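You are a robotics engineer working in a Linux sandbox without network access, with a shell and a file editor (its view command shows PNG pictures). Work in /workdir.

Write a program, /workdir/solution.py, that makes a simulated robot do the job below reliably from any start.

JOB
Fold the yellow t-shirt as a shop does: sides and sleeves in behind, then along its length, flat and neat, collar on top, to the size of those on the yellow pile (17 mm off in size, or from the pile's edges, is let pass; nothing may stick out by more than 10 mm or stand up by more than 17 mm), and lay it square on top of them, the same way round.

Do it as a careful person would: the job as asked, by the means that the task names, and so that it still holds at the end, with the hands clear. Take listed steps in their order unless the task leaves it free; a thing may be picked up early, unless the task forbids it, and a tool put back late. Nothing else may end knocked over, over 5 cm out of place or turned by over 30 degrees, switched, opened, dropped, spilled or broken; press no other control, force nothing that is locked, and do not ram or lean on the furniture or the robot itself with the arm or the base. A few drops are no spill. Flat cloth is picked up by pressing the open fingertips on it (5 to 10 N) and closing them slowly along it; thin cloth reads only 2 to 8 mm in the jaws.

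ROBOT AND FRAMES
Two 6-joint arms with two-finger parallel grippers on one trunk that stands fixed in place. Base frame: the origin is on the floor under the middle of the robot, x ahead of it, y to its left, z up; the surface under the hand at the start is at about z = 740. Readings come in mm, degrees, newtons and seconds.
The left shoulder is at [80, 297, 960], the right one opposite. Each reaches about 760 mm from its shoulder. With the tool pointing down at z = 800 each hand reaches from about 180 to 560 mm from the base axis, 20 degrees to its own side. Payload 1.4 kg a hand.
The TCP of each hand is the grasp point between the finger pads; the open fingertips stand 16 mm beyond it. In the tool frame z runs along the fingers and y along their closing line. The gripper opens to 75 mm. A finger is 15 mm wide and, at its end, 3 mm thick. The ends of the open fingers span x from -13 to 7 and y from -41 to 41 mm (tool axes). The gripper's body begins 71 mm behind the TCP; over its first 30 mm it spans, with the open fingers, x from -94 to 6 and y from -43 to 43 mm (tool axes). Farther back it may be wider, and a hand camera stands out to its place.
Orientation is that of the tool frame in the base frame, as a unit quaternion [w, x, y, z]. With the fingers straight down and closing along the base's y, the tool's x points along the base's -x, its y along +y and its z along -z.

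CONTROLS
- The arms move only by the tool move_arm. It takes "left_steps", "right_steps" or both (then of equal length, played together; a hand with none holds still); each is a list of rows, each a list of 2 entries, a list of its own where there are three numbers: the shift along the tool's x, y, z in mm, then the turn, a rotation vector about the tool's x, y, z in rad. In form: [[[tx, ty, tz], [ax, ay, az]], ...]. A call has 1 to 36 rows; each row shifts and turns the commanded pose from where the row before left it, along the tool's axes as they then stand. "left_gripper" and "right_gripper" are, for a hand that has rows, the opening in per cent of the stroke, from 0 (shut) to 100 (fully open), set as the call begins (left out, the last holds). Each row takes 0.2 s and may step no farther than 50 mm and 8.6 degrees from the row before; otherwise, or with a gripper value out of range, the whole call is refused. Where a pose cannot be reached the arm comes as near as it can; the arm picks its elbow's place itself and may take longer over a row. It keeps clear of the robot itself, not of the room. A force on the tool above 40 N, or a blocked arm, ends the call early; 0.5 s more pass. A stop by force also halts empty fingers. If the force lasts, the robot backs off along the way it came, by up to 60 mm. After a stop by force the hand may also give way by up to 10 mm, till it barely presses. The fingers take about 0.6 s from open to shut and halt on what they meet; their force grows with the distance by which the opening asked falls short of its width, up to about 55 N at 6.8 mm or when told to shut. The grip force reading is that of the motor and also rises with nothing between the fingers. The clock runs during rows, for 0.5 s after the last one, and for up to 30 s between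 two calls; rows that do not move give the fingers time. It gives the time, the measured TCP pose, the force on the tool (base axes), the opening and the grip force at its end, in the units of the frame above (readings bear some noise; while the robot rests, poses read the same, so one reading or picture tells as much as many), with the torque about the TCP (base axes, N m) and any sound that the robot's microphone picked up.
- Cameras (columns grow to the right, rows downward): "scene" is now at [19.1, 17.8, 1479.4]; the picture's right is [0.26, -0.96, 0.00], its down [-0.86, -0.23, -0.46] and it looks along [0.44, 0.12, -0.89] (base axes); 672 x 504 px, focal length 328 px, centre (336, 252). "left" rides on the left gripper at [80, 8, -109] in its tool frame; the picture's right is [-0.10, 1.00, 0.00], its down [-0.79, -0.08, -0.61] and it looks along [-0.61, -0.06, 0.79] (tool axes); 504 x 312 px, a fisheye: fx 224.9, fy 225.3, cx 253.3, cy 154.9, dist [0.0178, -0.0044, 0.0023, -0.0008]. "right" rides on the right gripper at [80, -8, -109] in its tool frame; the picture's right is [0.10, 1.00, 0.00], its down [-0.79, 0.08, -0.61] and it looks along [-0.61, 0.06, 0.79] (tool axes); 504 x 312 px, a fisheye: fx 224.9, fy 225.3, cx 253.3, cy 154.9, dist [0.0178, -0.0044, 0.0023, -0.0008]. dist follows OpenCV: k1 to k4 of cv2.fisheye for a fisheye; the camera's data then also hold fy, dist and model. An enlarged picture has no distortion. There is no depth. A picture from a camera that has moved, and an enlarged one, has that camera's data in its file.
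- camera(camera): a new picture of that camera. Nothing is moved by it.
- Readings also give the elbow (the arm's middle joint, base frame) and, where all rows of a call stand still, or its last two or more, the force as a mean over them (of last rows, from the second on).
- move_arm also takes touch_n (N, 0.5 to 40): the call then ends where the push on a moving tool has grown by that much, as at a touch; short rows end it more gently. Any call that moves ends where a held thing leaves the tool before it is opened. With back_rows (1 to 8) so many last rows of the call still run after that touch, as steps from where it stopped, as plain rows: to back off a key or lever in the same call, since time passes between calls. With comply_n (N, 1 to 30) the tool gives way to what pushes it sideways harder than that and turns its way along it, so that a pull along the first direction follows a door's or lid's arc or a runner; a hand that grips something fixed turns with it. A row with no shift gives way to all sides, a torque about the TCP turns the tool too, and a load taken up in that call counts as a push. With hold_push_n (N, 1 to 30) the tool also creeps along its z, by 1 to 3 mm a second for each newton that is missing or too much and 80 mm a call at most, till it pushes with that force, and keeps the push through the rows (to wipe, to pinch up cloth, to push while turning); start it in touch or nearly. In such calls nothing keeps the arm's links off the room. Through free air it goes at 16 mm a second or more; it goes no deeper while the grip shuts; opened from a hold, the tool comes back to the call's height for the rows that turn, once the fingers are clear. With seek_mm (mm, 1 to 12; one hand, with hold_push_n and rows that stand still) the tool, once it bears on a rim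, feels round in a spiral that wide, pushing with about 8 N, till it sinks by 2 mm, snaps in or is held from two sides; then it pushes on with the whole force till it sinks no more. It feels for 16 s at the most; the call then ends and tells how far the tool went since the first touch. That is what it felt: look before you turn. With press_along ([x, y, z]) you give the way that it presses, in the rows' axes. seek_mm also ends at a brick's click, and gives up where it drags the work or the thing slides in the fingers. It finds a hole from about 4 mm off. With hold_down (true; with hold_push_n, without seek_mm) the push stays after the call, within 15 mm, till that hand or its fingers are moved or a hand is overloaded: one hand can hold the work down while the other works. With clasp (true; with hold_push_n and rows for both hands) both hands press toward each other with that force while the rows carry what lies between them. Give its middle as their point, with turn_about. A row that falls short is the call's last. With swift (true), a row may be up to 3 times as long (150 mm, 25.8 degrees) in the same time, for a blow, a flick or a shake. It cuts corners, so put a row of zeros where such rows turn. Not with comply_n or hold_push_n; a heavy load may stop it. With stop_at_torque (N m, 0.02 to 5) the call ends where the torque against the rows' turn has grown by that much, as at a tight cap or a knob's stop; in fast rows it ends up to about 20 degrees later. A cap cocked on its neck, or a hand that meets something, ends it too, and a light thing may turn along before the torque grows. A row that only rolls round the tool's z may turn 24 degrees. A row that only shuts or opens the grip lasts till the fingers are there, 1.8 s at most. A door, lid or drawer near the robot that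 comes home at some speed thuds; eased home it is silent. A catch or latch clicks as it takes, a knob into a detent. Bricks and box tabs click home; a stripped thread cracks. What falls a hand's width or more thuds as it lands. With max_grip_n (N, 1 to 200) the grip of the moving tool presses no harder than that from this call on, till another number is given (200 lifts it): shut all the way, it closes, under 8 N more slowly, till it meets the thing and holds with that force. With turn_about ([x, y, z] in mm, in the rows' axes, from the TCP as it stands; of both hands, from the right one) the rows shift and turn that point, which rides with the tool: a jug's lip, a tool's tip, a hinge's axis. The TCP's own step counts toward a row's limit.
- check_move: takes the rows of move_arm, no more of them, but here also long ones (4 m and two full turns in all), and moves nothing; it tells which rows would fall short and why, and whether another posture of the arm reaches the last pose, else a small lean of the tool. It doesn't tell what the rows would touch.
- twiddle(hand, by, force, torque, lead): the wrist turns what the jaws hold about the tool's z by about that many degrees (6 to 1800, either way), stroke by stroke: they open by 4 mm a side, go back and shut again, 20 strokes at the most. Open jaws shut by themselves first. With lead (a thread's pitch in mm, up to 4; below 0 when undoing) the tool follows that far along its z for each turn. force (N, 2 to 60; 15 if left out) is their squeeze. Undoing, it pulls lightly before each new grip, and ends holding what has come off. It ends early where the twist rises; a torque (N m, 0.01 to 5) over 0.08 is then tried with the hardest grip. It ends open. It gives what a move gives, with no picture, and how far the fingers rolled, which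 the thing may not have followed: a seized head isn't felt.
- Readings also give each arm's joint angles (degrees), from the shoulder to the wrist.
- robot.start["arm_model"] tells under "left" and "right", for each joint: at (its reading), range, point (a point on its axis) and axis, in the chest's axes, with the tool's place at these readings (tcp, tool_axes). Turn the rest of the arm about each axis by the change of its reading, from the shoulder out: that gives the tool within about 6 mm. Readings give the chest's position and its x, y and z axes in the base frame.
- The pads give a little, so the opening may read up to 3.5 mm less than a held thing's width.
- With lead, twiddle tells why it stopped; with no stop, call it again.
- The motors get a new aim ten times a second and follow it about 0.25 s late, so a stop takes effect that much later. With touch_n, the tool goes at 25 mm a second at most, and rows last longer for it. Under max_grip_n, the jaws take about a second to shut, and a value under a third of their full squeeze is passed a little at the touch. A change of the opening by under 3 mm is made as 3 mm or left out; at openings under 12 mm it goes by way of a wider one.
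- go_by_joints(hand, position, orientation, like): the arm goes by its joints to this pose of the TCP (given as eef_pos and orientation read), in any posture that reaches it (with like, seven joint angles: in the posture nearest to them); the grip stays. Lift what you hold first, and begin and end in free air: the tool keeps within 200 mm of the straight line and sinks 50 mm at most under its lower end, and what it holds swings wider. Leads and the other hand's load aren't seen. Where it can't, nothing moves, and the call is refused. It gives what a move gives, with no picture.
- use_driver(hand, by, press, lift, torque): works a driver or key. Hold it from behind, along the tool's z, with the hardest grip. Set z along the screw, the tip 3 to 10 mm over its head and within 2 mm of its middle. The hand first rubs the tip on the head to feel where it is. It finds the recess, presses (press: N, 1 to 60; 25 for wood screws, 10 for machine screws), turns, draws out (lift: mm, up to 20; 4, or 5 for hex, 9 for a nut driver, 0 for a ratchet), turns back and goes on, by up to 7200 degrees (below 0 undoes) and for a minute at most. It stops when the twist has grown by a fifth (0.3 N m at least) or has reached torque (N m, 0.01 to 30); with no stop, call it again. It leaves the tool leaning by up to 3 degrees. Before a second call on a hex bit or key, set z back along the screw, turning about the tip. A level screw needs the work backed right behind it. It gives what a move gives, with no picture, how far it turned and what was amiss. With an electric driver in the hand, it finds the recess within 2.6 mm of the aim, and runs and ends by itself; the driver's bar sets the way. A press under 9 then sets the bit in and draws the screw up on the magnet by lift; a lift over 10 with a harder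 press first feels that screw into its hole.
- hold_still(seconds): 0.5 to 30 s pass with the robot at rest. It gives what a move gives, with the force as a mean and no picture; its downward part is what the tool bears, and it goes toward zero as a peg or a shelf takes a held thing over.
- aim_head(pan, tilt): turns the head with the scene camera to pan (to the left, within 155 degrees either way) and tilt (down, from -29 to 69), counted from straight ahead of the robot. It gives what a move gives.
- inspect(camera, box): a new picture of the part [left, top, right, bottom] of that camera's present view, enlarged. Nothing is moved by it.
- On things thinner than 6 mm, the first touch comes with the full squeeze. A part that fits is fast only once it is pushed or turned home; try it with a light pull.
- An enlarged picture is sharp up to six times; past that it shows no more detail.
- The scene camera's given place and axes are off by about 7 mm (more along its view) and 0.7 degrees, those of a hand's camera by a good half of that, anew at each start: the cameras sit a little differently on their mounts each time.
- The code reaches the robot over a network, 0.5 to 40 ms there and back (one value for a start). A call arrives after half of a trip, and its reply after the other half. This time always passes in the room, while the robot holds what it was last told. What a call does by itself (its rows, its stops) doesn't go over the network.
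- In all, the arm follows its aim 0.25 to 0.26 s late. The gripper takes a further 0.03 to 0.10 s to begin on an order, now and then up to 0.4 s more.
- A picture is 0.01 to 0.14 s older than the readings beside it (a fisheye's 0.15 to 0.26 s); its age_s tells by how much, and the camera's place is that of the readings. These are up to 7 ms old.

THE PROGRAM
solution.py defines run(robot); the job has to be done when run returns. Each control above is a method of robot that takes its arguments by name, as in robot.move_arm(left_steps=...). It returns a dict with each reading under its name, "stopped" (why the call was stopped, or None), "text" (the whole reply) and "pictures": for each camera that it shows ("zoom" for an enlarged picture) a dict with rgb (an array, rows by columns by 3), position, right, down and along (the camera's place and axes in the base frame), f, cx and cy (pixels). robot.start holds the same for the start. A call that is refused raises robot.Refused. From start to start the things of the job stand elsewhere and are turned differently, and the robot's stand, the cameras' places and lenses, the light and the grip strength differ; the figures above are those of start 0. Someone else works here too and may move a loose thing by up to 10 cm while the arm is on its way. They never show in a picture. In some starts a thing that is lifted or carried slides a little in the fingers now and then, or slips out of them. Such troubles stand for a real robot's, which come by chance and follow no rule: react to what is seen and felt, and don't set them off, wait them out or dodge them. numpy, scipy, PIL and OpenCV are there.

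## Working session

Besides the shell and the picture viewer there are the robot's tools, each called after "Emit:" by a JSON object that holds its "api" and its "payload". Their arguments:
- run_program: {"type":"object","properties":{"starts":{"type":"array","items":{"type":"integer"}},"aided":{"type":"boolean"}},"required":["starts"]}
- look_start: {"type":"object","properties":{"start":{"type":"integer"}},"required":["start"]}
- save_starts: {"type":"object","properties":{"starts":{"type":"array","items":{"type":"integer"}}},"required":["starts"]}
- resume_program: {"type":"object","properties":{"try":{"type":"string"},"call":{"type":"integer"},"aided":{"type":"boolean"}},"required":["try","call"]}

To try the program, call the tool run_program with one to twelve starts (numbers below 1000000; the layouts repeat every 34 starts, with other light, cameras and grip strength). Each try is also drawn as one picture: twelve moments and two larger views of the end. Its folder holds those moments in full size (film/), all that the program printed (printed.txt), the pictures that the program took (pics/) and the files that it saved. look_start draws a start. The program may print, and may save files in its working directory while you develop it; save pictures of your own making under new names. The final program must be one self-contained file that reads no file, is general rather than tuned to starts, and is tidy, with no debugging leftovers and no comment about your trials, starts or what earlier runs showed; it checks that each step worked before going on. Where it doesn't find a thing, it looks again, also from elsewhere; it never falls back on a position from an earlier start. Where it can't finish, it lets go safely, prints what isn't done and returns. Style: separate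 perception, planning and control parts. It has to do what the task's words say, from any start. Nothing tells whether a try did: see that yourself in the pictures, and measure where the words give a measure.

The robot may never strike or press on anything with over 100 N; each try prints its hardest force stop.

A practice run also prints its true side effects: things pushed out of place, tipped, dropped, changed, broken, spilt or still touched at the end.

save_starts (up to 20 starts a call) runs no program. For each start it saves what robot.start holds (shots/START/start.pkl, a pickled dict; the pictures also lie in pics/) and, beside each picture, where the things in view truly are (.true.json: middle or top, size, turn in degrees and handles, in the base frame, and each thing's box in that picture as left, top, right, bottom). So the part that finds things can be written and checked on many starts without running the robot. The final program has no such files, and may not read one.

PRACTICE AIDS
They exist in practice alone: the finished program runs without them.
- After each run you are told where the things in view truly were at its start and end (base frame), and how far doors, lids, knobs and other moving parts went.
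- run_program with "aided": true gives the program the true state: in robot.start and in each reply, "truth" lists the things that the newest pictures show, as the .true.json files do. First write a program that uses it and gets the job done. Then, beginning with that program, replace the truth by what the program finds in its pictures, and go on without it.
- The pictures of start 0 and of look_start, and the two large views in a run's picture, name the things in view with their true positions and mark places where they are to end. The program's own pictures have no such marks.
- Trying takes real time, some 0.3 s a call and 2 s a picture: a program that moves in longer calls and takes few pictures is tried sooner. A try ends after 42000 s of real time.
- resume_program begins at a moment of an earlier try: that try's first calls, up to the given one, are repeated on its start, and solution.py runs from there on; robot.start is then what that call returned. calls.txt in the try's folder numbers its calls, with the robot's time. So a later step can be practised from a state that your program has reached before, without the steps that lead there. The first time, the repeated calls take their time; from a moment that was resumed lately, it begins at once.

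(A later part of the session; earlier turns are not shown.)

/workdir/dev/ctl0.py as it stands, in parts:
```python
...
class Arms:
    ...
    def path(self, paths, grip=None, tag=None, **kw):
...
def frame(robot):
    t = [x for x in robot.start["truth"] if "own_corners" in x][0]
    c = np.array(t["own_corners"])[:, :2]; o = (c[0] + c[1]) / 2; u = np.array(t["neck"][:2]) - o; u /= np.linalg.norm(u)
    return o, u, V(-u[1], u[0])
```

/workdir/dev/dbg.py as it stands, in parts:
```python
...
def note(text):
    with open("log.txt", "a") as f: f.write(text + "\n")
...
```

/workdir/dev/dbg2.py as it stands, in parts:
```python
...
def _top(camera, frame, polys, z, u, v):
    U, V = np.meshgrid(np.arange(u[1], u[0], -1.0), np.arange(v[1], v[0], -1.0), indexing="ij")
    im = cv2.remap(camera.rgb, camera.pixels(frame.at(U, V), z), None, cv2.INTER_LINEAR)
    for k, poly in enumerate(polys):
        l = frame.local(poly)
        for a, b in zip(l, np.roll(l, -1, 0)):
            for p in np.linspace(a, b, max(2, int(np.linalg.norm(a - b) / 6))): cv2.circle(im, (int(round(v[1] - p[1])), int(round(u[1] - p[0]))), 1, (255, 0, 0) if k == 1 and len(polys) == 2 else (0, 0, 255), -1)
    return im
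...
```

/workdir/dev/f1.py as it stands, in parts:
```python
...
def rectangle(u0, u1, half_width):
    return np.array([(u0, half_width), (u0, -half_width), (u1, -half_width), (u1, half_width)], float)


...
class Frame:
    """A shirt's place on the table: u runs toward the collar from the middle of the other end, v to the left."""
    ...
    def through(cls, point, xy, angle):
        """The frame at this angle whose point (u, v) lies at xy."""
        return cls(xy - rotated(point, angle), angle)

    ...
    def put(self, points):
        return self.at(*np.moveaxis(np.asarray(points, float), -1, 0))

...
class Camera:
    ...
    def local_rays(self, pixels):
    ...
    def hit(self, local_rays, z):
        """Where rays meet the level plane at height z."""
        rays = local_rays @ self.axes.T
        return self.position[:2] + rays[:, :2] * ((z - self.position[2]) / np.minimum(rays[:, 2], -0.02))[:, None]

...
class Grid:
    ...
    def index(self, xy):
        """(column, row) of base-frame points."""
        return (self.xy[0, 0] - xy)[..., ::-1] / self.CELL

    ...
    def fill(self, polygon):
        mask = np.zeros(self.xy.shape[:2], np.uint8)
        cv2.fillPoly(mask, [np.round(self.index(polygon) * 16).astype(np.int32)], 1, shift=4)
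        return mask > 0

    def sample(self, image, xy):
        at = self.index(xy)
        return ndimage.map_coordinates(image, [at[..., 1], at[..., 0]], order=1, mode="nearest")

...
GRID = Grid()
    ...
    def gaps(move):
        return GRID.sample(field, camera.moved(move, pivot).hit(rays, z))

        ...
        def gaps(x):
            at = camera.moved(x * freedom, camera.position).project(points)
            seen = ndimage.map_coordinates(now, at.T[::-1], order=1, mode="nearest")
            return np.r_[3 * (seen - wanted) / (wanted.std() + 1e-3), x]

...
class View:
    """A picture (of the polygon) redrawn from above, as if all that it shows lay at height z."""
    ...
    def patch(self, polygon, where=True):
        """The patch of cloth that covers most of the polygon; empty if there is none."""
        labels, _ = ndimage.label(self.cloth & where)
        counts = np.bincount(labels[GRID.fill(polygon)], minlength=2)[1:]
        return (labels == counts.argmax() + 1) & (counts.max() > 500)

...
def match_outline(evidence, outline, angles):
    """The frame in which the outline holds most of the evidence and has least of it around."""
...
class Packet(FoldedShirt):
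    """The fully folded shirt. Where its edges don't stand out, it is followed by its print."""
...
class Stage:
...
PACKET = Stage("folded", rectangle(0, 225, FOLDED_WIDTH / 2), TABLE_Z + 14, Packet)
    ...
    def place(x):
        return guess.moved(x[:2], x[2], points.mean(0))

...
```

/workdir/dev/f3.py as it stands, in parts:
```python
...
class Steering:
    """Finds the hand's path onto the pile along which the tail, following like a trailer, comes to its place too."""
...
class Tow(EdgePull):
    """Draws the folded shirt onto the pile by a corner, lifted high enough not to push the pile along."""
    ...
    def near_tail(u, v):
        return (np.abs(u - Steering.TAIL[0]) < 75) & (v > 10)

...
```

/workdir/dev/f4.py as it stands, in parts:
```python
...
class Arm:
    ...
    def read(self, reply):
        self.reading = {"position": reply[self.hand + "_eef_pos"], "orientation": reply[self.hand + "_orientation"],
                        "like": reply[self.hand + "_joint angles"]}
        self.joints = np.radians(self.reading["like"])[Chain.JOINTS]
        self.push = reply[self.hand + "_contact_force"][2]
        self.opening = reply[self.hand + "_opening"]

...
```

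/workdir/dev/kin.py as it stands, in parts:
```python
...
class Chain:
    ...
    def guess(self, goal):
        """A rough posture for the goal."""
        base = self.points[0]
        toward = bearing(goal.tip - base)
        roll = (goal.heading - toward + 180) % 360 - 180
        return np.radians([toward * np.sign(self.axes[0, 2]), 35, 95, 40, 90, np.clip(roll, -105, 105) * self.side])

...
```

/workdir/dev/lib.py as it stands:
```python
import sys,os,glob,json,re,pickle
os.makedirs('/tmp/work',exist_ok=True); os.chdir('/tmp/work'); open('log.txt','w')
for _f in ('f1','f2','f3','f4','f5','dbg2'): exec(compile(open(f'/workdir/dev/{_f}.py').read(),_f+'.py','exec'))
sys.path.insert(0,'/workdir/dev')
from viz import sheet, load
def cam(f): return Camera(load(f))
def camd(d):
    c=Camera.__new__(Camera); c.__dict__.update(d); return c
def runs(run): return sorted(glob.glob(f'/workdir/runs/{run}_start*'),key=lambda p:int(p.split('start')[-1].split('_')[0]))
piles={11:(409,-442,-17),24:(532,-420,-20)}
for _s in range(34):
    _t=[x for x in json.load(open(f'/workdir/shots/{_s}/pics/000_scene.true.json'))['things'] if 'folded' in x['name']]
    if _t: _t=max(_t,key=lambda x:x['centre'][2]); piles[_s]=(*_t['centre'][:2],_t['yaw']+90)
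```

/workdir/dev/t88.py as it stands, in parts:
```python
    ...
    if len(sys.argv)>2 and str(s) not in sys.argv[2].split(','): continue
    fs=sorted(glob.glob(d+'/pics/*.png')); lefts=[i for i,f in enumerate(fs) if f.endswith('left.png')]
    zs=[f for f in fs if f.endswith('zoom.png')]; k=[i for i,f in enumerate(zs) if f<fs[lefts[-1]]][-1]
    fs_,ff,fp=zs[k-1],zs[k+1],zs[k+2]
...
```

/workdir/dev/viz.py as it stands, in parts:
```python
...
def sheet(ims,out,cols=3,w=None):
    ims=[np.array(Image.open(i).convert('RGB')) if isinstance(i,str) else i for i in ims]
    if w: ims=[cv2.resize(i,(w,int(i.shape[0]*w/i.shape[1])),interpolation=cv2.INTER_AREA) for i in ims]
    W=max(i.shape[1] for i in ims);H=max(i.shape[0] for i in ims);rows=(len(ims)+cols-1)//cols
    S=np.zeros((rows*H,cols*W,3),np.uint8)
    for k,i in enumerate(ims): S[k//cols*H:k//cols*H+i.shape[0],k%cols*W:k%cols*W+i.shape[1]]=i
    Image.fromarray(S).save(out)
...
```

```bash
cd /workdir/dev; time python3 t88.py 038
```

```text
2618 091 calls to follow 13 strip 443 x 184 hem (array([ 11.7, -12.7]), 2.1) 0.79 packet 228 x 188 shift [26.2 13.4] -3.4 collar at 254
2621 105 calls to follow 12 strip 433 x 178 hem (array([ 0.6, -1.3]), -1.3) 0.79 packet 237 x 185 shift [24.7 10.7] -2.9 collar at 262
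2624 093 calls to follow 13 strip 458 x 190 hem (array([  1.5, -17.4]), 0.2) 0.80 packet 231 x 198 shift [30.3  5.9] 0.1 collar at 261
2627 105 calls to follow 13 strip 437 x 178 hem (array([  2.9, -17.6]), 2.5) 0.81 packet 229 x 188 shift [30.7 18.4] -5.5 collar at 260
2630 098 calls to follow 18 strip 428 x 180 hem (array([ 4.5, -6.2]), -0.1) 0.80 packet 229 x 180 shift [18.9  3.5] -1.1 collar at 248
2633 093 calls to follow 20 strip 428 x 179 hem None 0.16 packet 239 x 192 shift [19.2  4.8] 4.8 collar at 258
2636 097 calls to follow 13 strip 438 x 181 hem (array([ 11.8, -12.3]), 1.9) 0.79 packet 240 x 188 shift [28.5 11.1] -4.6 collar at 268
2639 095 calls to follow 13 strip 432 x 174 hem (array([  4.9, -12.7]), 0.2) 0.77 packet 225 x 182 shift [23.9 15.3] -3.4 collar at 249
2642 089 calls to follow 20 strip 440 x 186 hem (array([ 15.8, -18.1]), 3.4) 0.84 packet 241 x 191 shift [20.5  3.7] 0.2 collar at 262
2645 095 calls to follow 13 strip 442 x 182 hem (array([ 8.4, -6.7]), 0.1) 0.76 packet 233 x 184 shift [23.5  4.2] -1.4 collar at 256
2648 092 calls to follow 14 strip 435 x 173 hem (array([  6.9, -13.9]), 4.9) 0.79 packet 239 x 185 shift [27.   6.3] -1.2 collar at 266
2651 089 calls to follow 13 strip 430 x 172 hem (array([ -1.3, -27.8]), 3.3) 0.69 packet 223 x 183 shift [24.8 15.4] -4.2 collar at 248
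real	0m19.257s
user	0m19.553s
sys	0m1.005s
```

View /tmp/a.png

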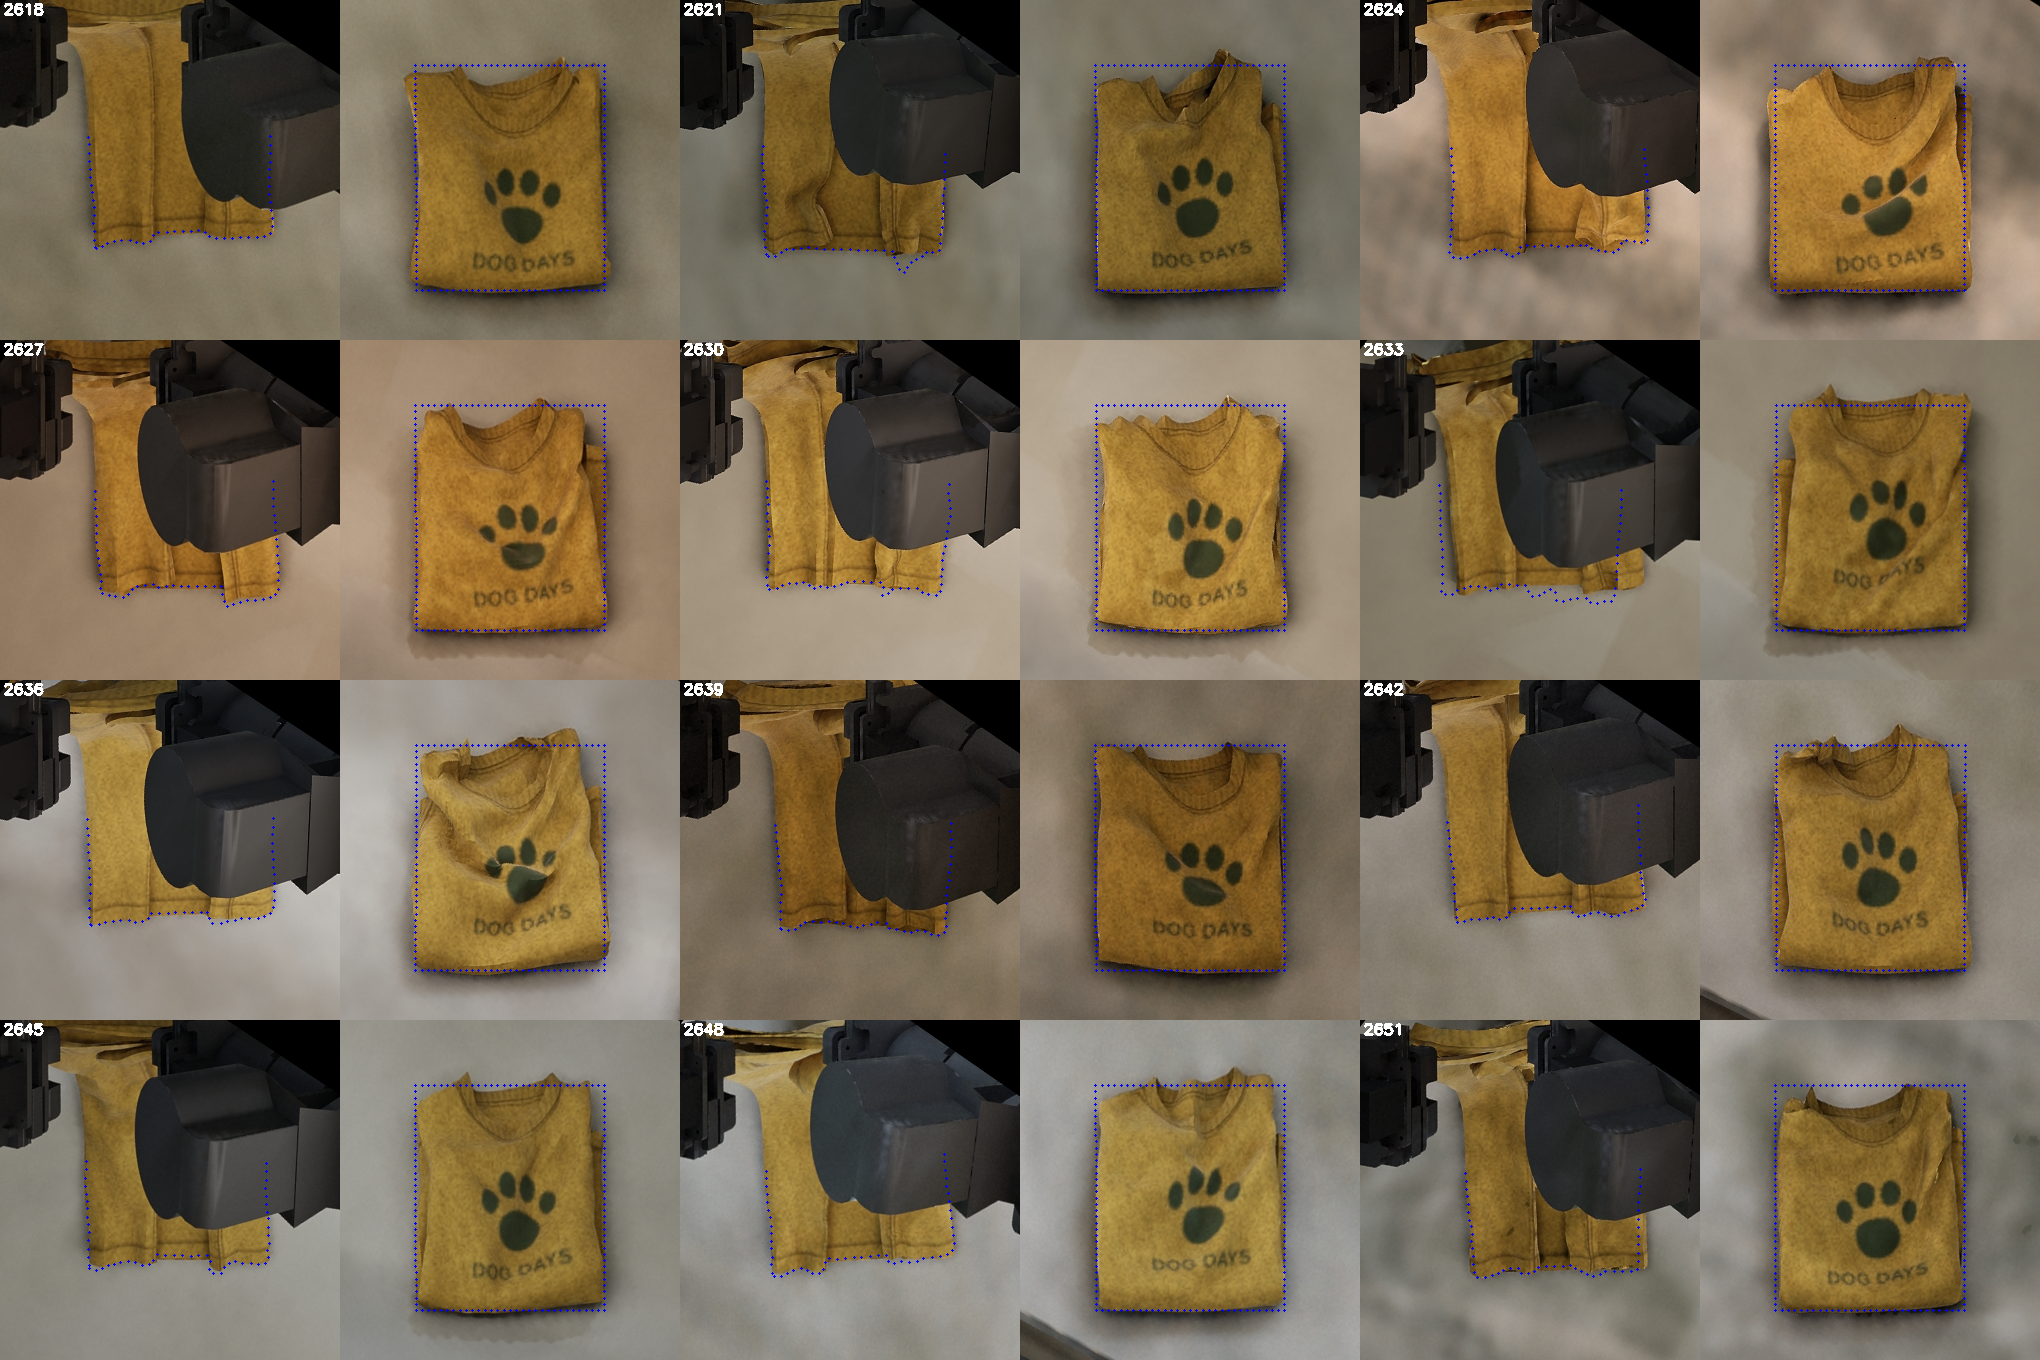

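```bash
cd /workdir/dev; cat t85.py; cat truth038.py; ls ../runs | tail; ls ../runs/038* | head -30
```

```text
# outline of the shirt on the pile from the hand's last picture, registered on the bare pile's true place
exec(open('/workdir/dev/lib.py').read())
exec(open(f'/workdir/dev/truth{sys.argv[1]}.py').read())
def overlook_pics(d):
    fs=sorted(glob.glob(d+'/pics/*_right.png')); cs=[cam(f) for f in fs]
    near=[c for c in cs if np.linalg.norm(c.position-cs[-1].position)<30]
    return near[0],near[-1]
def cameras(d,s):
    x,y,t=END[s][2]; P=Frame((x,y),t+90); pile=Frame.through((113,0),np.array([x,y],float),t+90)
    bare,last=overlook_pics(d); field=GRID.distance(GRID.fill(pile.put(PILE_OUTLINE))); pivot=np.r_[x,y,900.0]
    prior=np.diag([12,12,8,.035,.035,.05])**2; best=None
    for dx in (-20,0,20):
        for dy in (-20,0,20):
            c=bare.moved(np.r_[dx,dy,0,0,0,0],pivot); ch,_,ok=register(c,field,PILE_RIM_Z,prior,pivot)
            if best is None or ok.sum()>best[0]: best=ok.sum(),ch+np.r_[dx,dy,0,0,0,0],c.moved(ch,pivot)
    b=best[2]; turn=b.axes@bare.axes.T; l=copy.copy(last); l.axes=turn@last.axes; l.position=b.position+turn@(last.position-bare.position)
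    return P,b,steadied(l,b,pile)
if __name__=='__main__' and len(sys.argv)<4:
  ims=[]; k=1.45
  for d in runs(sys.argv[1]):
    s=int(d.split('start')[-1])
    if len(sys.argv)>2 and str(s) not in sys.argv[2].split(','): continue
    P,b,c=cameras(d,s)
    U,V=np.meshgrid(np.arange(155,-155,-1/k),np.arange(142,-142,-1/k),indexing='ij')
    Z=np.interp(U,(40,100),(PILE_TOP_Z+14,PILE_TOP_Z+5))
    px=c.project(np.dstack([P.at(U,V),Z])).astype(np.float32)
    im=cv2.remap(c.rgb,px,None,cv2.INTER_CUBIC); im=np.clip(im*(200/np.percentile(im.max(2),97)),0,255).astype(np.uint8)
    ye=cv2.remap(yellowness(c.rgb),px,None,cv2.INTER_LINEAR); br=cv2.remap(brightness(c.rgb),px,None,cv2.INTER_LINEAR)
    m=ndimage.binary_fill_holes(ndimage.binary_opening((ye>cloth_level(ye[br>70]))&(br>45),iterations=2)); lab,_=ndimage.label(m); m=lab==lab[U.shape[0]//2,U.shape[1]//2]
    u,v=U[m],V[m]; rows=[(U[i,0],V[i][m[i]].max(),V[i][m[i]].min()) for i in range(len(U)) if m[i].any() and -95<U[i,0]<75]; rows=np.array(rows)
    cols=np.array([(V[0,j],U[:,j][m[:,j]].max(),U[:,j][m[:,j]].min()) for j in range(U.shape[1]) if m[:,j].any() and abs(V[0,j])<75])
    e=[np.median(cols[:,2]),np.percentile(cols[:,1],85),np.percentile(rows[:,2],35),np.percentile(rows[:,1],65)]
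    mid,neck,_=END[s]
    print(s,'fold %.0f collar %.0f right %.0f left %.0f'%tuple(e),'size %.0f x %.0f'%(e[1]-e[0],e[3]-e[2]),'| extremes %.0f %.0f %.0f %.0f'%(u.min(),u.max(),v.min(),v.max()),'| true middle',P.local(mid[:2]).round(),'neck',P.local(neck[:2]).round())
    pt=lambda u,v:(int((142-v)*k),int((155-u)*k))
    cv2.rectangle(im,pt(114.5,94.5),pt(-114.5,-94.5),(0,0,255),1); cv2.rectangle(im,pt(131.5,111.5),pt(-131.5,-111.5),(255,0,0),1); cv2.rectangle(im,pt(97.5,77.5),pt(-97.5,-77.5),(255,0,0),1)
    cv2.circle(im,pt(*P.local(neck[:2])),3,(255,255,255),-1); cv2.putText(im,str(s),(3,14),0,.5,(255,255,255),2); ims.append(im)
  sheet(ims,'/tmp/a.png',4)
# start: (shirt middle, neck, top slab (x,y,turn))
END={2618:((357,-363,792),(464,-337,785),(367,-370,-70)),2621:((354,-385,792),(470,-360,783),(370,-378,-84)),
2624:((320,-471,792),(420,-428,783),(324,-461,-62)),2627:((359,-299,793),(467,-266,783),(368,-305,-78)),
2630:((358,-344,793),(463,-378,783),(366,-348,-110)),2633:((340,-467,792),(469,-433,783),(363,-465,-72)),
2636:((385,-281,791),(512,-272,781),(396,-285,-86)),2639:((306,-419,792),(414,-465,783),(309,-425,-110)),
2642:((520,-413,792),(633,-459,783),(535,-418,-115)),2645:((396,-441,793),(515,-448,783),(406,-446,-90)),
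2648:((477,-345,792),(593,-395,778),(484,-344,-110)),2651:((313,-420,793),(413,-463,783),(321,-425,-114))}
038_start2624
038_start2627
038_start2630
038_start2633
038_start2636
038_start2639
038_start2642
038_start2645
038_start2648
038_start2651
../runs/038_start2618:
calls.txt
film
film.png
pics
printed.txt
solution.py

../runs/038_start2621:
calls.txt
film
film.png
pics
printed.txt
solution.py

../runs/038_start2624:
calls.txt
film
film.png
pics
printed.txt
solution.py

../runs/038_start2627:
calls.txt
film
film.png
pics
printed.txt
```

```bash
cd /workdir/dev; for i in 1 2 3 4 5; do cp f$i.py f${i}_038.py; done; grep -n "def follow_edges" -A26 f1.py; cat mkf.sh; cat lib.py | head -60
```

```text
567:def follow_edges(view, mask, rim, guess, reach, turn):
568-    """The frame in which the rim (u, v, outward normal) lies on the cloth's edge, or None. The robot may hide some."""
569-    bright = view.render(brightness(view.camera.rgb, 1.0))
570-    dark = ndimage.binary_dilation(bright < 0.5 * np.percentile(bright[mask], 25), iterations=3) & ~mask
571-    field, dark, points, normals = GRID.distance(mask), dark.astype(np.float32), rim[:, :2], rim[:, 2:]
572-
573-    def place(x):
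574-        return guess.moved(x[:2], x[2], points.mean(0))
575-
576-    def gaps(x):
577-        hidden = GRID.sample(dark, place(x).put(points + 5 * normals)) > 0.5
578-        return np.where(hidden, 4.0, GRID.sample(field, place(x).put(points)))
579-
580-    def fit(x, width):
581-        return least_squares(gaps, x, loss="cauchy", f_scale=width, x_scale=[1, 1, 0.6], max_nfev=15)
582-
583-    shifts = (-0.6 * reach, 0, 0.6 * reach)
584-    starts = sorted(((du, dv, angle) for du in shifts for dv in shifts for angle in (-turn / 2, turn / 2)),
585-                    key=lambda x: np.minimum(np.abs(gaps(x)), 25).sum())
586-    x = fit(min((fit(x, 6) for x in starts[:3]), key=lambda result: result.cost).x, 2.5).x
587-    note(f"  edges {x} share {(np.abs(gaps(x)) < 3.5).mean():.2f}")
588-    sound = (np.abs(gaps(x)) < 3.5).mean() > 0.35 and np.hypot(*x[:2]) < 1.6 * reach and abs(x[2]) < 2 * turn
589-    return place(x) if sound else None
590-
591-
592-class Eyes:
593-    """Finds the shirt and the pile with the scene camera."""
#!/bin/sh
# mkf.sh tail.py : development build;  mkf.sh : final build
cd /workdir/dev
if [ -n "$1" ]; then cat f1.py f2.py f3.py f4.py f5.py dbg2.py "$@" > ../solution.py
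else cat f1.py f2.py f3.py f4.py f5.py | grep -vE '^\s*(if astray: )?(note|state|keep|peek|probe|hard|shot)\(' > ../solution.py; fi
python3 -m py_compile ../solution.py
import sys,os,glob,json,re,pickle
os.makedirs('/tmp/work',exist_ok=True); os.chdir('/tmp/work'); open('log.txt','w')
for _f in ('f1','f2','f3','f4','f5','dbg2'): exec(compile(open(f'/workdir/dev/{_f}.py').read(),_f+'.py','exec'))
sys.path.insert(0,'/workdir/dev')
from viz import sheet, load
def cam(f): return Camera(load(f))
def camd(d):
    c=Camera.__new__(Camera); c.__dict__.update(d); return c
def runs(run): return sorted(glob.glob(f'/workdir/runs/{run}_start*'),key=lambda p:int(p.split('start')[-1].split('_')[0]))
piles={11:(409,-442,-17),24:(532,-420,-20)}
for _s in range(34):
    _t=[x for x in json.load(open(f'/workdir/shots/{_s}/pics/000_scene.true.json'))['things'] if 'folded' in x['name']]
    if _t: _t=max(_t,key=lambda x:x['centre'][2]); piles[_s]=(*_t['centre'][:2],_t['yaw']+90)
```

```bash
cd /workdir/dev; python3 t85.py 038; cp /tmp/a.png /tmp/b.png
```

```text
2618 fold -112 collar 116 right -96 left 109 size 228 x 205 | extremes -113 121 -103 111 | true middle [-7. 10.] neck [102.  -2.]
2621 fold -121 collar 108 right -104 left 92 size 229 x 196 | extremes -128 114 -110 96 | true middle [-17.  -5.] neck [101.   7.]
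2624 fold -111 collar 106 right -106 left 94 size 217 x 199 | extremes -113 115 -107 95 | true middle [-8. -7.] neck [100. -16.]
2627 fold -112 collar 111 right -90 left 103 size 223 x 193 | extremes -113 119 -97 108 | true middle [-8.  8.] neck [105.  18.]
2630 fold -112 collar 107 right -100 left 92 size 219 x 193 | extremes -114 113 -106 97 | true middle [-9.  1.] neck [101.   5.]
2633 fold -135 collar 120 right -100 left 103 size 254 x 203 | extremes -139 126 -105 115 | true middle [-22.   5.] neck [111.  -2.]
2636 fold -119 collar 119 right -103 left 104 size 239 x 207 | extremes -121 125 -106 108 | true middle [-11.   5.] neck [117.   5.]
2639 fold -112 collar 117 right -98 left 100 size 229 x 198 | extremes -114 122 -104 105 | true middle [-5.  5.] neck [112.  -2.]
2642 fold -122 collar 110 right -106 left 94 size 232 x 200 | extremes -126 116 -107 105 | true middle [-16.  -2.] neck [106.   4.]
2645 fold -115 collar 113 right -95 left 95 size 228 x 190 | extremes -117 116 -99 100 | true middle [-10.   5.] neck [109.  -2.]
2648 fold -117 collar 118 right -101 left 99 size 236 x 200 | extremes -118 124 -103 101 | true middle [-6. -3.] neck [120. -11.]
2651 fold -113 collar 111 right -95 left 94 size 223 x 189 | extremes -115 113 -98 96 | true middle [-9.  1.] neck [100.   3.]
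```

View /tmp/b.png

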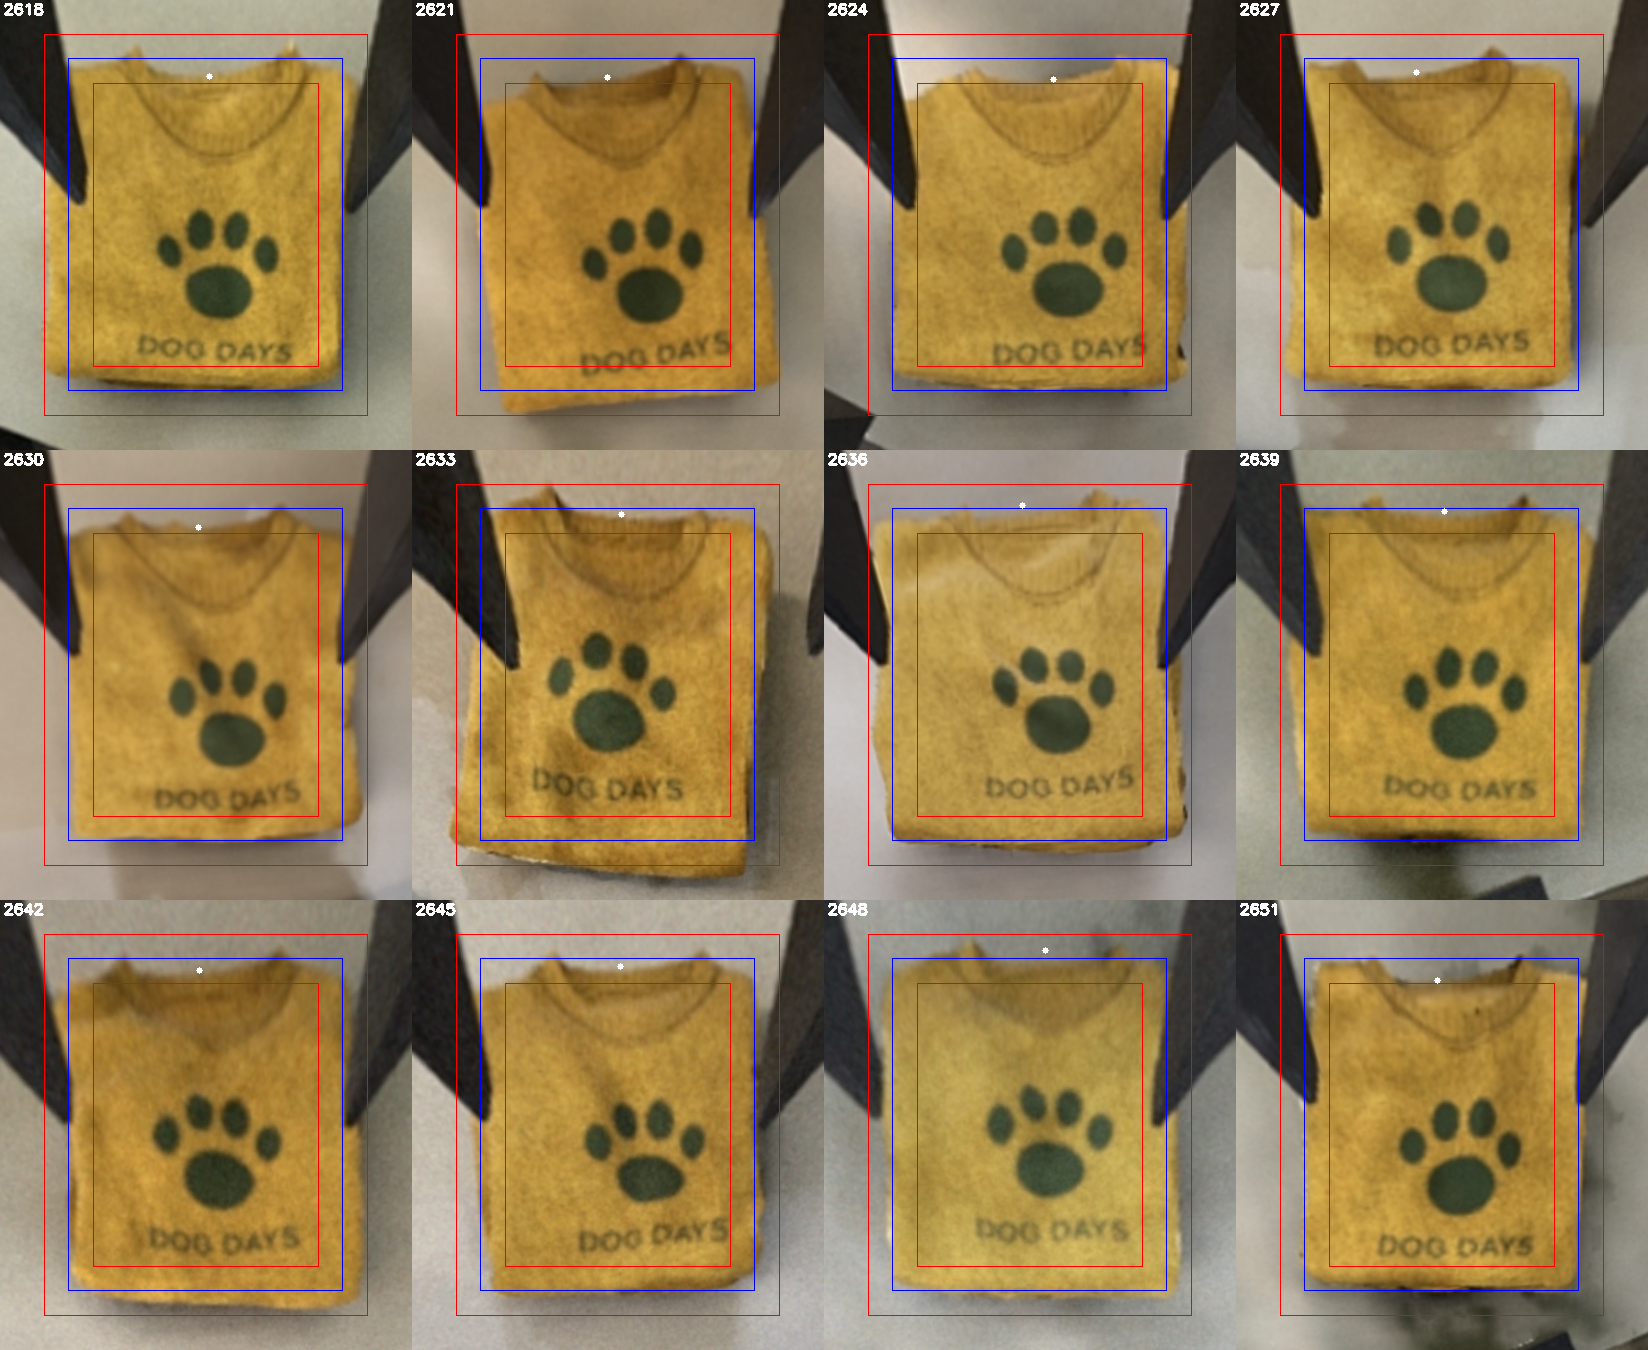

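```bash
cd /workdir/dev; python3 - <<'E'
s=open('f1.py').read()
s=s.replace('''    note(f"  edges {x} share {(np.abs(gaps(x)) < 3.5).mean():.2f}")
''','''    note(f"  edges {x} share {[round(float((np.abs(gaps(x)) < w).mean()), 2) for w in (3.5, 5, 7, 9)]}".replace(', ', '/') + f" hidden {(gaps(x) == 4).mean():.2f}")
''')
open('f1.py','w').write(s)
E
python3 t88.py 038 2633,2651,2618; cat /tmp/work/log.txt
```

```text
2618 091 calls to follow 13 strip 443 x 184 hem (array([ 11.7, -12.7]), 2.1) [0.79/0.96/0.96/0.96] packet 228 x 188 shift [26.2 13.4] -3.4 collar at 254
2633 093 calls to follow 20 strip 428 x 179 hem None [0.16/0.87/0.9/0.95] packet 239 x 192 shift [19.2  4.8] 4.8 collar at 258
2651 089 calls to follow 13 strip 430 x 172 hem (array([ -1.3, -27.8]), 3.3) [0.69/0.89/0.94/1.0] packet 223 x 183 shift [24.8 15.4] -4.2 collar at 248
folded on both sides: at [674.2 247.8] -133.1 shift [-40.7  31.6] 1.9 left [89. 90. 90. 92. 93. 93. 92. 92. 94.] right [-89. -89. -91. -91. -92. -92. -91. -93. -93.] end 443 width 184 [422. 430. 443. 436. 433. 432. 432. 435. 443. 431.]
  edges [ 11.5 -11.7   2.1] share [0.79/0.96/0.96/0.96] hidden 0.15
folded: at [306.7   7.8] 21.7 shift [26.2 13.4] -3.4 left [ 97.  98.  96.  93.  91.  90.  91.  94. 100.] right [-94. -96. -95. -94. -94. -93. -93. -90. -91.] end 228 width 188 [224. 219. 231. 221. 213. 208. 204. 206. 222. 217.]
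folded on both sides: at [663.  238.6] -134.0 shift [-35.   33.4] 1.0 left [88. 89. 90. 91. 91. 91. 89. 88. 87.] right [-86. -89. -91. -92. -91. -89. -89. -89. -86.] end 428 width 179 [394. 422. 420. 416. 414. 417. 420. 426. 424. 413.]
  edges [ 48.2 -44.6 -35.3] share [0.16/0.87/0.9/0.95] hidden 0.65
folded: at [321.3  -0.2] 28.5 shift [19.2  4.8] 4.8 left [92. 97. 97. 95. 95. 95. 95. 96. 76.] right [-95. -97. -96. -95. -96. -95. -96. -94. -92.] end 239 width 192 [234. 235. 238. 232. 229. 227. 228. 232. 233. 226.]
folded on both sides: at [673.2 259.3] -131.4 shift [-42.9  24. ] 3.6 left [84. 85. 87. 87. 88. 87. 85. 85. 86.] right [-81. -84. -88. -88. -89. -86. -85. -85. -86.] end 430 width 172 [408. 422. 424. 421. 419. 420. 423. 427. 428. 417.]
  edges [ -1.5 -26.2   3.3] share [0.69/0.89/0.94/1.0] hidden 0.12
folded: at [315.4  29.1] 23.0 shift [24.8 15.4] -4.2 left [89. 90. 90. 91. 92. 93. 92. 92. 90.] right [-89. -90. -89. -91. -92. -93. -91. -92. -81.] end 223 width 183 [182. 220. 222. 222. 209. 204. 201. 202. 209. 207.]
```

```bash
cd /workdir/dev; python3 - <<'E'
s=open('f1.py').read()
a=s.index('    def gaps(x):\n        hidden = GRID.sample(dark'); b=s.index('class Eyes:')
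s=s[:a]+'''    def gaps(x, if_hidden):
        hidden = GRID.sample(dark, place(x).put(points + 5 * normals)) > 0.5
        return np.where(hidden, if_hidden, GRID.sample(field, place(x).put(points)))

    def fit(x, width):
        return least_squares(gaps, x, loss="cauchy", f_scale=width, x_scale=[1, 1, 0.6], max_nfev=15,
                             args=(1.6 * width,))

    shifts = (-0.6 * reach, 0, 0.6 * reach)
    starts = sorted(((du, dv, angle) for du in shifts for dv in shifts for angle in (-turn / 2, turn / 2)),
                    key=lambda x: np.minimum(np.abs(gaps(x, 15)), 25).sum())
    x = fit(min((fit(x, 6) for x in starts[:3]), key=lambda result: result.cost).x, 2.5).x
    note(f"  edges {x} share {[round(float((np.abs(gaps(x, 99)) < w).mean()), 2) for w in (3.5, 5, 7, 9)]}".replace(', ', '/') + f" hidden {(gaps(x, 99) == 99).mean():.2f}")
    sound = (np.abs(gaps(x, np.inf)) < 4.5).mean() > 0.35 and np.hypot(*x[:2]) < 1.6 * reach and abs(x[2]) < 2 * turn
    return place(x) if sound else None


'''+s[b:]
open('f1.py','w').write(s)
E
python3 t88.py 038; grep edges /tmp/work/log.txt; grep -l "near_tail\|follow_edges" t*.py; cat ../runs/038_start2618/calls.txt | sed -n 95,175p | cut -c1-150
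```

```text
2618 091 calls to follow 13 strip 443 x 184 hem (array([ 11.8, -13.6]), 2.1) [0.81/0.81/0.81/0.81] packet 229 x 188 shift [26.3 12.4] -3.4 collar at 255
2621 105 calls to follow 12 strip 433 x 178 hem (array([ 0.6, -1.3]), -1.3) [0.79/0.82/0.85/0.87] packet 237 x 185 shift [24.7 10.7] -2.9 collar at 262
2624 093 calls to follow 13 strip 458 x 190 hem (array([  1.6, -17. ]), -0.1) [0.8/0.86/0.86/0.86] packet 231 x 198 shift [30.3  5.4] 0.4 collar at 261
2627 105 calls to follow 13 strip 437 x 178 hem (array([  2.9, -17.6]), 2.5) [0.81/0.88/0.89/0.9] packet 229 x 188 shift [30.7 18.4] -5.5 collar at 260
2630 098 calls to follow 18 strip 428 x 180 hem (array([ 4.5, -6.2]), -0.1) [0.8/0.84/0.86/0.87] packet 229 x 180 shift [18.9  3.5] -1.1 collar at 248
2633 093 calls to follow 20 strip 428 x 179 hem (array([  4.6, -16.5]), 4.3) [0.64/0.73/0.79/0.8] packet 239 x 192 shift [23.6  0.9] 0.5 collar at 263
2636 097 calls to follow 13 strip 438 x 181 hem (array([ 11.8, -12.3]), 1.9) [0.79/0.83/0.84/0.85] packet 240 x 188 shift [28.5 11.1] -4.6 collar at 268
2639 095 calls to follow 13 strip 432 x 174 hem (array([  4.9, -12.7]), 0.2) [0.77/0.8/0.8/0.8] packet 225 x 182 shift [23.9 15.3] -3.4 collar at 249
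2642 089 calls to follow 20 strip 440 x 186 hem (array([ 15.8, -18.1]), 3.4) [0.84/0.85/0.85/0.85] packet 241 x 191 shift [20.5  3.7] 0.2 collar at 262
2645 095 calls to follow 13 strip 442 x 182 hem (array([ 8.4, -6.7]), 0.1) [0.76/0.88/0.88/0.89] packet 233 x 184 shift [23.5  4.2] -1.4 collar at 256
2648 092 calls to follow 14 strip 435 x 173 hem (array([  7. , -13.7]), 4.8) [0.79/0.85/0.86/0.86] packet 239 x 185 shift [27.1  6.3] -1.2 collar at 266
2651 089 calls to follow 13 strip 430 x 172 hem (array([ -1.3, -27.8]), 3.3) [0.69/0.77/0.82/0.88] packet 223 x 183 shift [24.8 15.4] -4.2 collar at 248
  edges [ 11.6 -12.6   2.1] share [0.81/0.81/0.81/0.81] hidden 0.13
  edges [ 0.5 -1.8 -1.3] share [0.79/0.82/0.85/0.87] hidden 0.06
  edges [  1.6 -17.   -0.1] share [0.8/0.86/0.86/0.86] hidden 0.14
  edges [  2.9 -16.7   2.5] share [0.81/0.88/0.89/0.9] hidden 0.00
  edges [ 4.5 -6.2 -0.1] share [0.8/0.84/0.86/0.87] hidden 0.00
  edges [  4.5 -14.8   4.3] share [0.64/0.73/0.79/0.8] hidden 0.00
  edges [ 11.7 -11.5   1.9] share [0.79/0.83/0.84/0.85] hidden 0.00
  edges [  4.9 -12.7   0.2] share [0.77/0.8/0.8/0.8] hidden 0.20
  edges [ 15.8 -16.6   3.4] share [0.84/0.85/0.85/0.85] hidden 0.15
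  edges [ 8.4 -6.6  0.1] share [0.76/0.88/0.88/0.89] hidden 0.00
  edges [  6.4 -11.5   4.8] share [0.79/0.85/0.86/0.86] hidden 0.14
  edges [ -1.5 -26.2   3.3] share [0.69/0.77/0.82/0.88] hidden 0.12
t34.py
t44.py
t88.py
95 156.7 s go_by_joints
96 157.4 s go_by_joints
97 157.5 s inspect
98 158.0 s inspect
99 160.7 s move_arm
100 163.1 s move_arm
101 163.1 s camera
102 168.5 s move_arm
103 170.7 s move_arm
104 170.7 s inspect
105 170.9 s camera
106 172.2 s move_arm
107 173.5 s move_arm
108 174.3 s move_arm
109 175.1 s move_arm
110 175.9 s move_arm
111 177.9 s move_arm
112 180.5 s move_arm
113 181.4 s move_arm
114 183.2 s move_arm
115 186.4 s move_arm
116 189.3 s move_arm
117 190.1 s go_by_joints
118 190.8 s go_by_joints
119 190.8 s inspect
120 191.3 s inspect
121 192.4 s inspect
122 195.6 s move_arm
123 198.6 s move_arm
124 198.6 s inspect
125 198.8 s camera
126 200.1 s move_arm
127 201.4 s move_arm
128 202.2 s move_arm
129 202.9 s move_arm
130 203.7 s move_arm
131 206.0 s move_arm
132 207.6 s move_arm
133 209.2 s move_arm
134 209.2 s inspect
135 210.4 s move_arm
136 210.4 s inspect
137 211.7 s move_arm
138 211.7 s inspect
139 212.9 s move_arm
140 213.0 s inspect
141 214.9 s move_arm
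142 215.0 s inspect
143 215.8 s move_arm
144 216.8 s move_arm
145 218.6 s move_arm
146 220.5 s move_arm
147 220.6 s camera
148 223.0 s move_arm
149 223.7 s move_arm
150 224.9 s move_arm
151 226.0 s move_arm
152 227.1 s move_arm
153 228.3 s move_arm
154 229.3 s move_arm
155 230.6 s move_arm
156 231.8 s move_arm
157 232.9 s move_arm
158 233.9 s move_arm
159 235.1 s move_arm
160 236.2 s move_arm
161 237.9 s move_arm
162 239.1 s move_arm
163 240.2 s move_arm
164 241.2 s move_arm
165 242.4 s move_arm
166 243.5 s move_arm
167 244.5 s move_arm
168 245.6 s move_arm
169 246.8 s move_arm
170 247.8 s move_arm
171 248.9 s move_arm
172 249.9 s move_arm
173 251.6 s move_arm
174 251.7 s camera
175 255.2 s move_arm
```

```bash
cd /workdir/dev; cat > t90.py <<'E'
# tail following in the tow: old against new follow_edges, on the pictures of a run
exec(open('/workdir/dev/lib.py').read())
exec(open(f'/workdir/dev/truth{sys.argv[1]}.py').read())
src=open('/workdir/dev/f1_038.py').read(); exec(src[src.index('def follow_edges'):src.index('class Eyes')].replace('def follow_edges','def old_edges'))
rng=np.random.default_rng(0); ims=[]
def centre(c,z): return c.hit(c.local_rays(np.array([[c.rgb.shape[1]/2,c.rgb.shape[0]/2]])),z)[0]
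for d in runs(sys.argv[1]):
    s=int(d.split('start')[-1])
    calls=[l.split() for l in open(d+'/calls.txt')]; calls=[(int(c[0]),c[-1]) for c in calls if c[0].isdigit()]; kind=dict(calls)
    fs=sorted(glob.glob(d+'/pics/*.png')); lefts=[i for i,f in enumerate(fs) if f.endswith('left.png')]
    zs=[f for f in fs if f.endswith('zoom.png')]; k=[i for i,f in enumerate(zs) if f<fs[lefts[-1]]][-1]
    num=lambda f:int(os.path.basename(f).split('_')[0])
    later=zs[k+2:]
    tows=[f for f in later if kind.get(num(f)-1)=='move_arm' and kind.get(num(f)+1)=='move_arm' and kind.get(num(f)+2)=='inspect']
    if not tows: print(s,'none'); continue
    pf=[f for f in later if f<tows[0] and kind.get(num(f)-1)=='go_by_joints'][-1]
    c=cam(pf); v=View(c,PACKET.z); P=Frame(END[s][2][:2],END[s][2][2]+90)
    off=~GRID.fill(P.put(rectangle(-125,125,106)))
    g=match_outline((v.cloth&off)-0.5,PACKET.outline,range(-25,60,4)); pk=Packet(PACKET,v,v.patch(g.put(PACKET.outline),off),g)
    rim=pk.rim[Tow.near_tail(*pk.rim[:,:2].T)]; angle=pk.frame.angle; out=[]
    for f in tows:
        view=View(cam(f),PACKET.z); guess=Frame.through(rim[:,:2].mean(0),centre(view.camera,PACKET.z),angle)
        mask=view.patch(guess.put(rim[:,:2].mean(0)+rectangle(-50,50,50)))
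        a,b=(fn(view,mask,rim,guess,30,14) for fn in (old_edges,follow_edges))
        out.append('both none' if not a and not b else 'old only' if not b else 'new only' if not a else '%.1f/%.1f'%(np.linalg.norm(a.put(Steering.TAIL)-b.put(Steering.TAIL)),a.angle-b.angle))
        if b or a: angle=(b or a).angle
        if not (a and b) or np.linalg.norm(a.put(Steering.TAIL)-b.put(Steering.TAIL))>3:
            for r in (a,b):
                im=_top(view.camera,guess,[(r or guess).put(rim[i:i+1,:2]) for i in range(0,len(rim),2)],754,(20,340),(-100,220)); cv2.putText(im,f'{s} {bool(r)}',(3,14),0,.5,(255,255,255),2); ims.append(im)
    print(s,out,flush=True)
if ims: sheet(ims,'/tmp/a.png',6)
E
time python3 t90.py 038
```

```text
2618 none
2621 noneTraceback (most recent call last):
  File "/workdir/dev/t90.py", line 16, in <module>
    pf=[f for f in later if f<tows[0] and kind.get(num(f)-1)=='go_by_joints'][-1]
       ~~~~~~~~~~~~~~~~~~~~~~~~~~~~~~~~~~~~~~~~~~~~~~~~~~~~~~~~~~~~~~~~~~~~~~^^^^
IndexError: list index out of range

real	0m0.728s
user	0m0.847s
sys	0m0.076s
```

```bash
cd /workdir/dev; ls ../runs/038_start2618/pics | tr '\n' ' '; head -5 ../runs/038_start2618/calls.txt; grep -nE "inspect|camera" ../runs/038_start2618/calls.txt | awk '{printf "%s ", $1}'
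```

```text
000_left.json 000_left.png 000_right.json 000_right.png 000_scene.json 000_scene.png 007_scene.json 007_scene.png 008_zoom.json 008_zoom.png 014_zoom.json 014_zoom.png 015_left.json 015_left.png 016_right.json 016_right.png 034_zoom.json 034_zoom.png 039_zoom.json 039_zoom.png 040_left.json 040_left.png 041_right.json 041_right.png 062_zoom.json 062_zoom.png 068_zoom.json 068_zoom.png 069_left.json 069_left.png 070_right.json 070_right.png 078_zoom.json 078_zoom.png 091_zoom.json 091_zoom.png 096_zoom.json 096_zoom.png 097_left.json 097_left.png 098_right.json 098_right.png 109_zoom.json 109_zoom.png 121_zoom.json 121_zoom.png 122_zoom.json 122_zoom.png 125_right.json 125_right.png 129_zoom.json 129_zoom.png 130_right.json 130_right.png 146_zoom.json 146_zoom.png 147_zoom.json 147_zoom.png 148_zoom.json 148_zoom.png 151_zoom.json 151_zoom.png 152_right.json 152_right.png 162_zoom.json 162_zoom.png 164_zoom.json 164_zoom.png 167_zoom.json 167_zoom.png 169_zoom.json 169_zoom.png 171_zoom.json 171_zoom.png 176_right.json 176_right.png 206_right.json 206_right.png 211_zoom.json 211_zoom.png 1 2.7 s move_arm
2 5.2 s move_arm
3 6.0 s go_by_joints
4 6.8 s go_by_joints
5 8.1 s aim_head
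6:6 7:7 11:11 12:12 13:13 27:27 31:31 32:32 33:33 49:49 53:53 54:54 55:55 62:62 72:72 76:76 77:77 78:78 87:87 97:97 98:98 101:101 104:104 105:105 119:119 120:120 121:121 124:124 125:125 134:134 136:136 138:138 140:140 142:142 147:147 174:174 179:179 
```

```bash
cd /workdir/dev; python3 - <<'E'
s=open('t90.py').read()
s=s.replace("num=lambda f:int(os.path.basename(f).split('_')[0])","num=dict(zip(zs,[n for n,c in calls if c=='inspect'])).get")
open('t90.py','w').write(s)
E
time python3 t90.py 038
```

```text
2618 ['0.3/-0.1', '0.0/-0.0', '1.0/-1.2', '0.0/-0.0']
2621 ['0.6/0.7', '4.7/8.3', '1.4/2.5', '0.0/0.0']
2624 ['0.0/0.0', '0.1/0.1', '0.7/4.6', '2.0/2.3']
2627 ['0.0/0.0', '0.0/0.0', '0.0/0.0', '0.0/0.0']
2630 ['0.0/0.0', '0.0/0.0', '0.0/0.0', '0.0/0.0']
2633 ['0.1/-0.4', '0.0/0.0', '0.2/-0.1', '0.5/-0.4']
2636 ['0.0/0.0', '0.0/0.0', '0.0/0.0', '0.0/0.0']
2639 ['0.0/-0.0', '0.1/-0.1', '0.1/0.0', '0.0/-0.1']
2642 ['0.1/-0.2', '0.0/-0.0', '1.4/1.6', '0.0/0.0']
2645 ['0.0/0.0', '0.0/0.0', '0.0/0.0', '0.0/0.0']
2648 ['0.8/0.7', '1.6/0.9', '4.4/-3.4', '0.0/0.0']
2651 ['0.1/-0.0', '0.8/-0.5', '2.1/-0.7', '0.2/-0.4']
real	0m25.645s
user	0m27.321s
sys	0m1.065s
```

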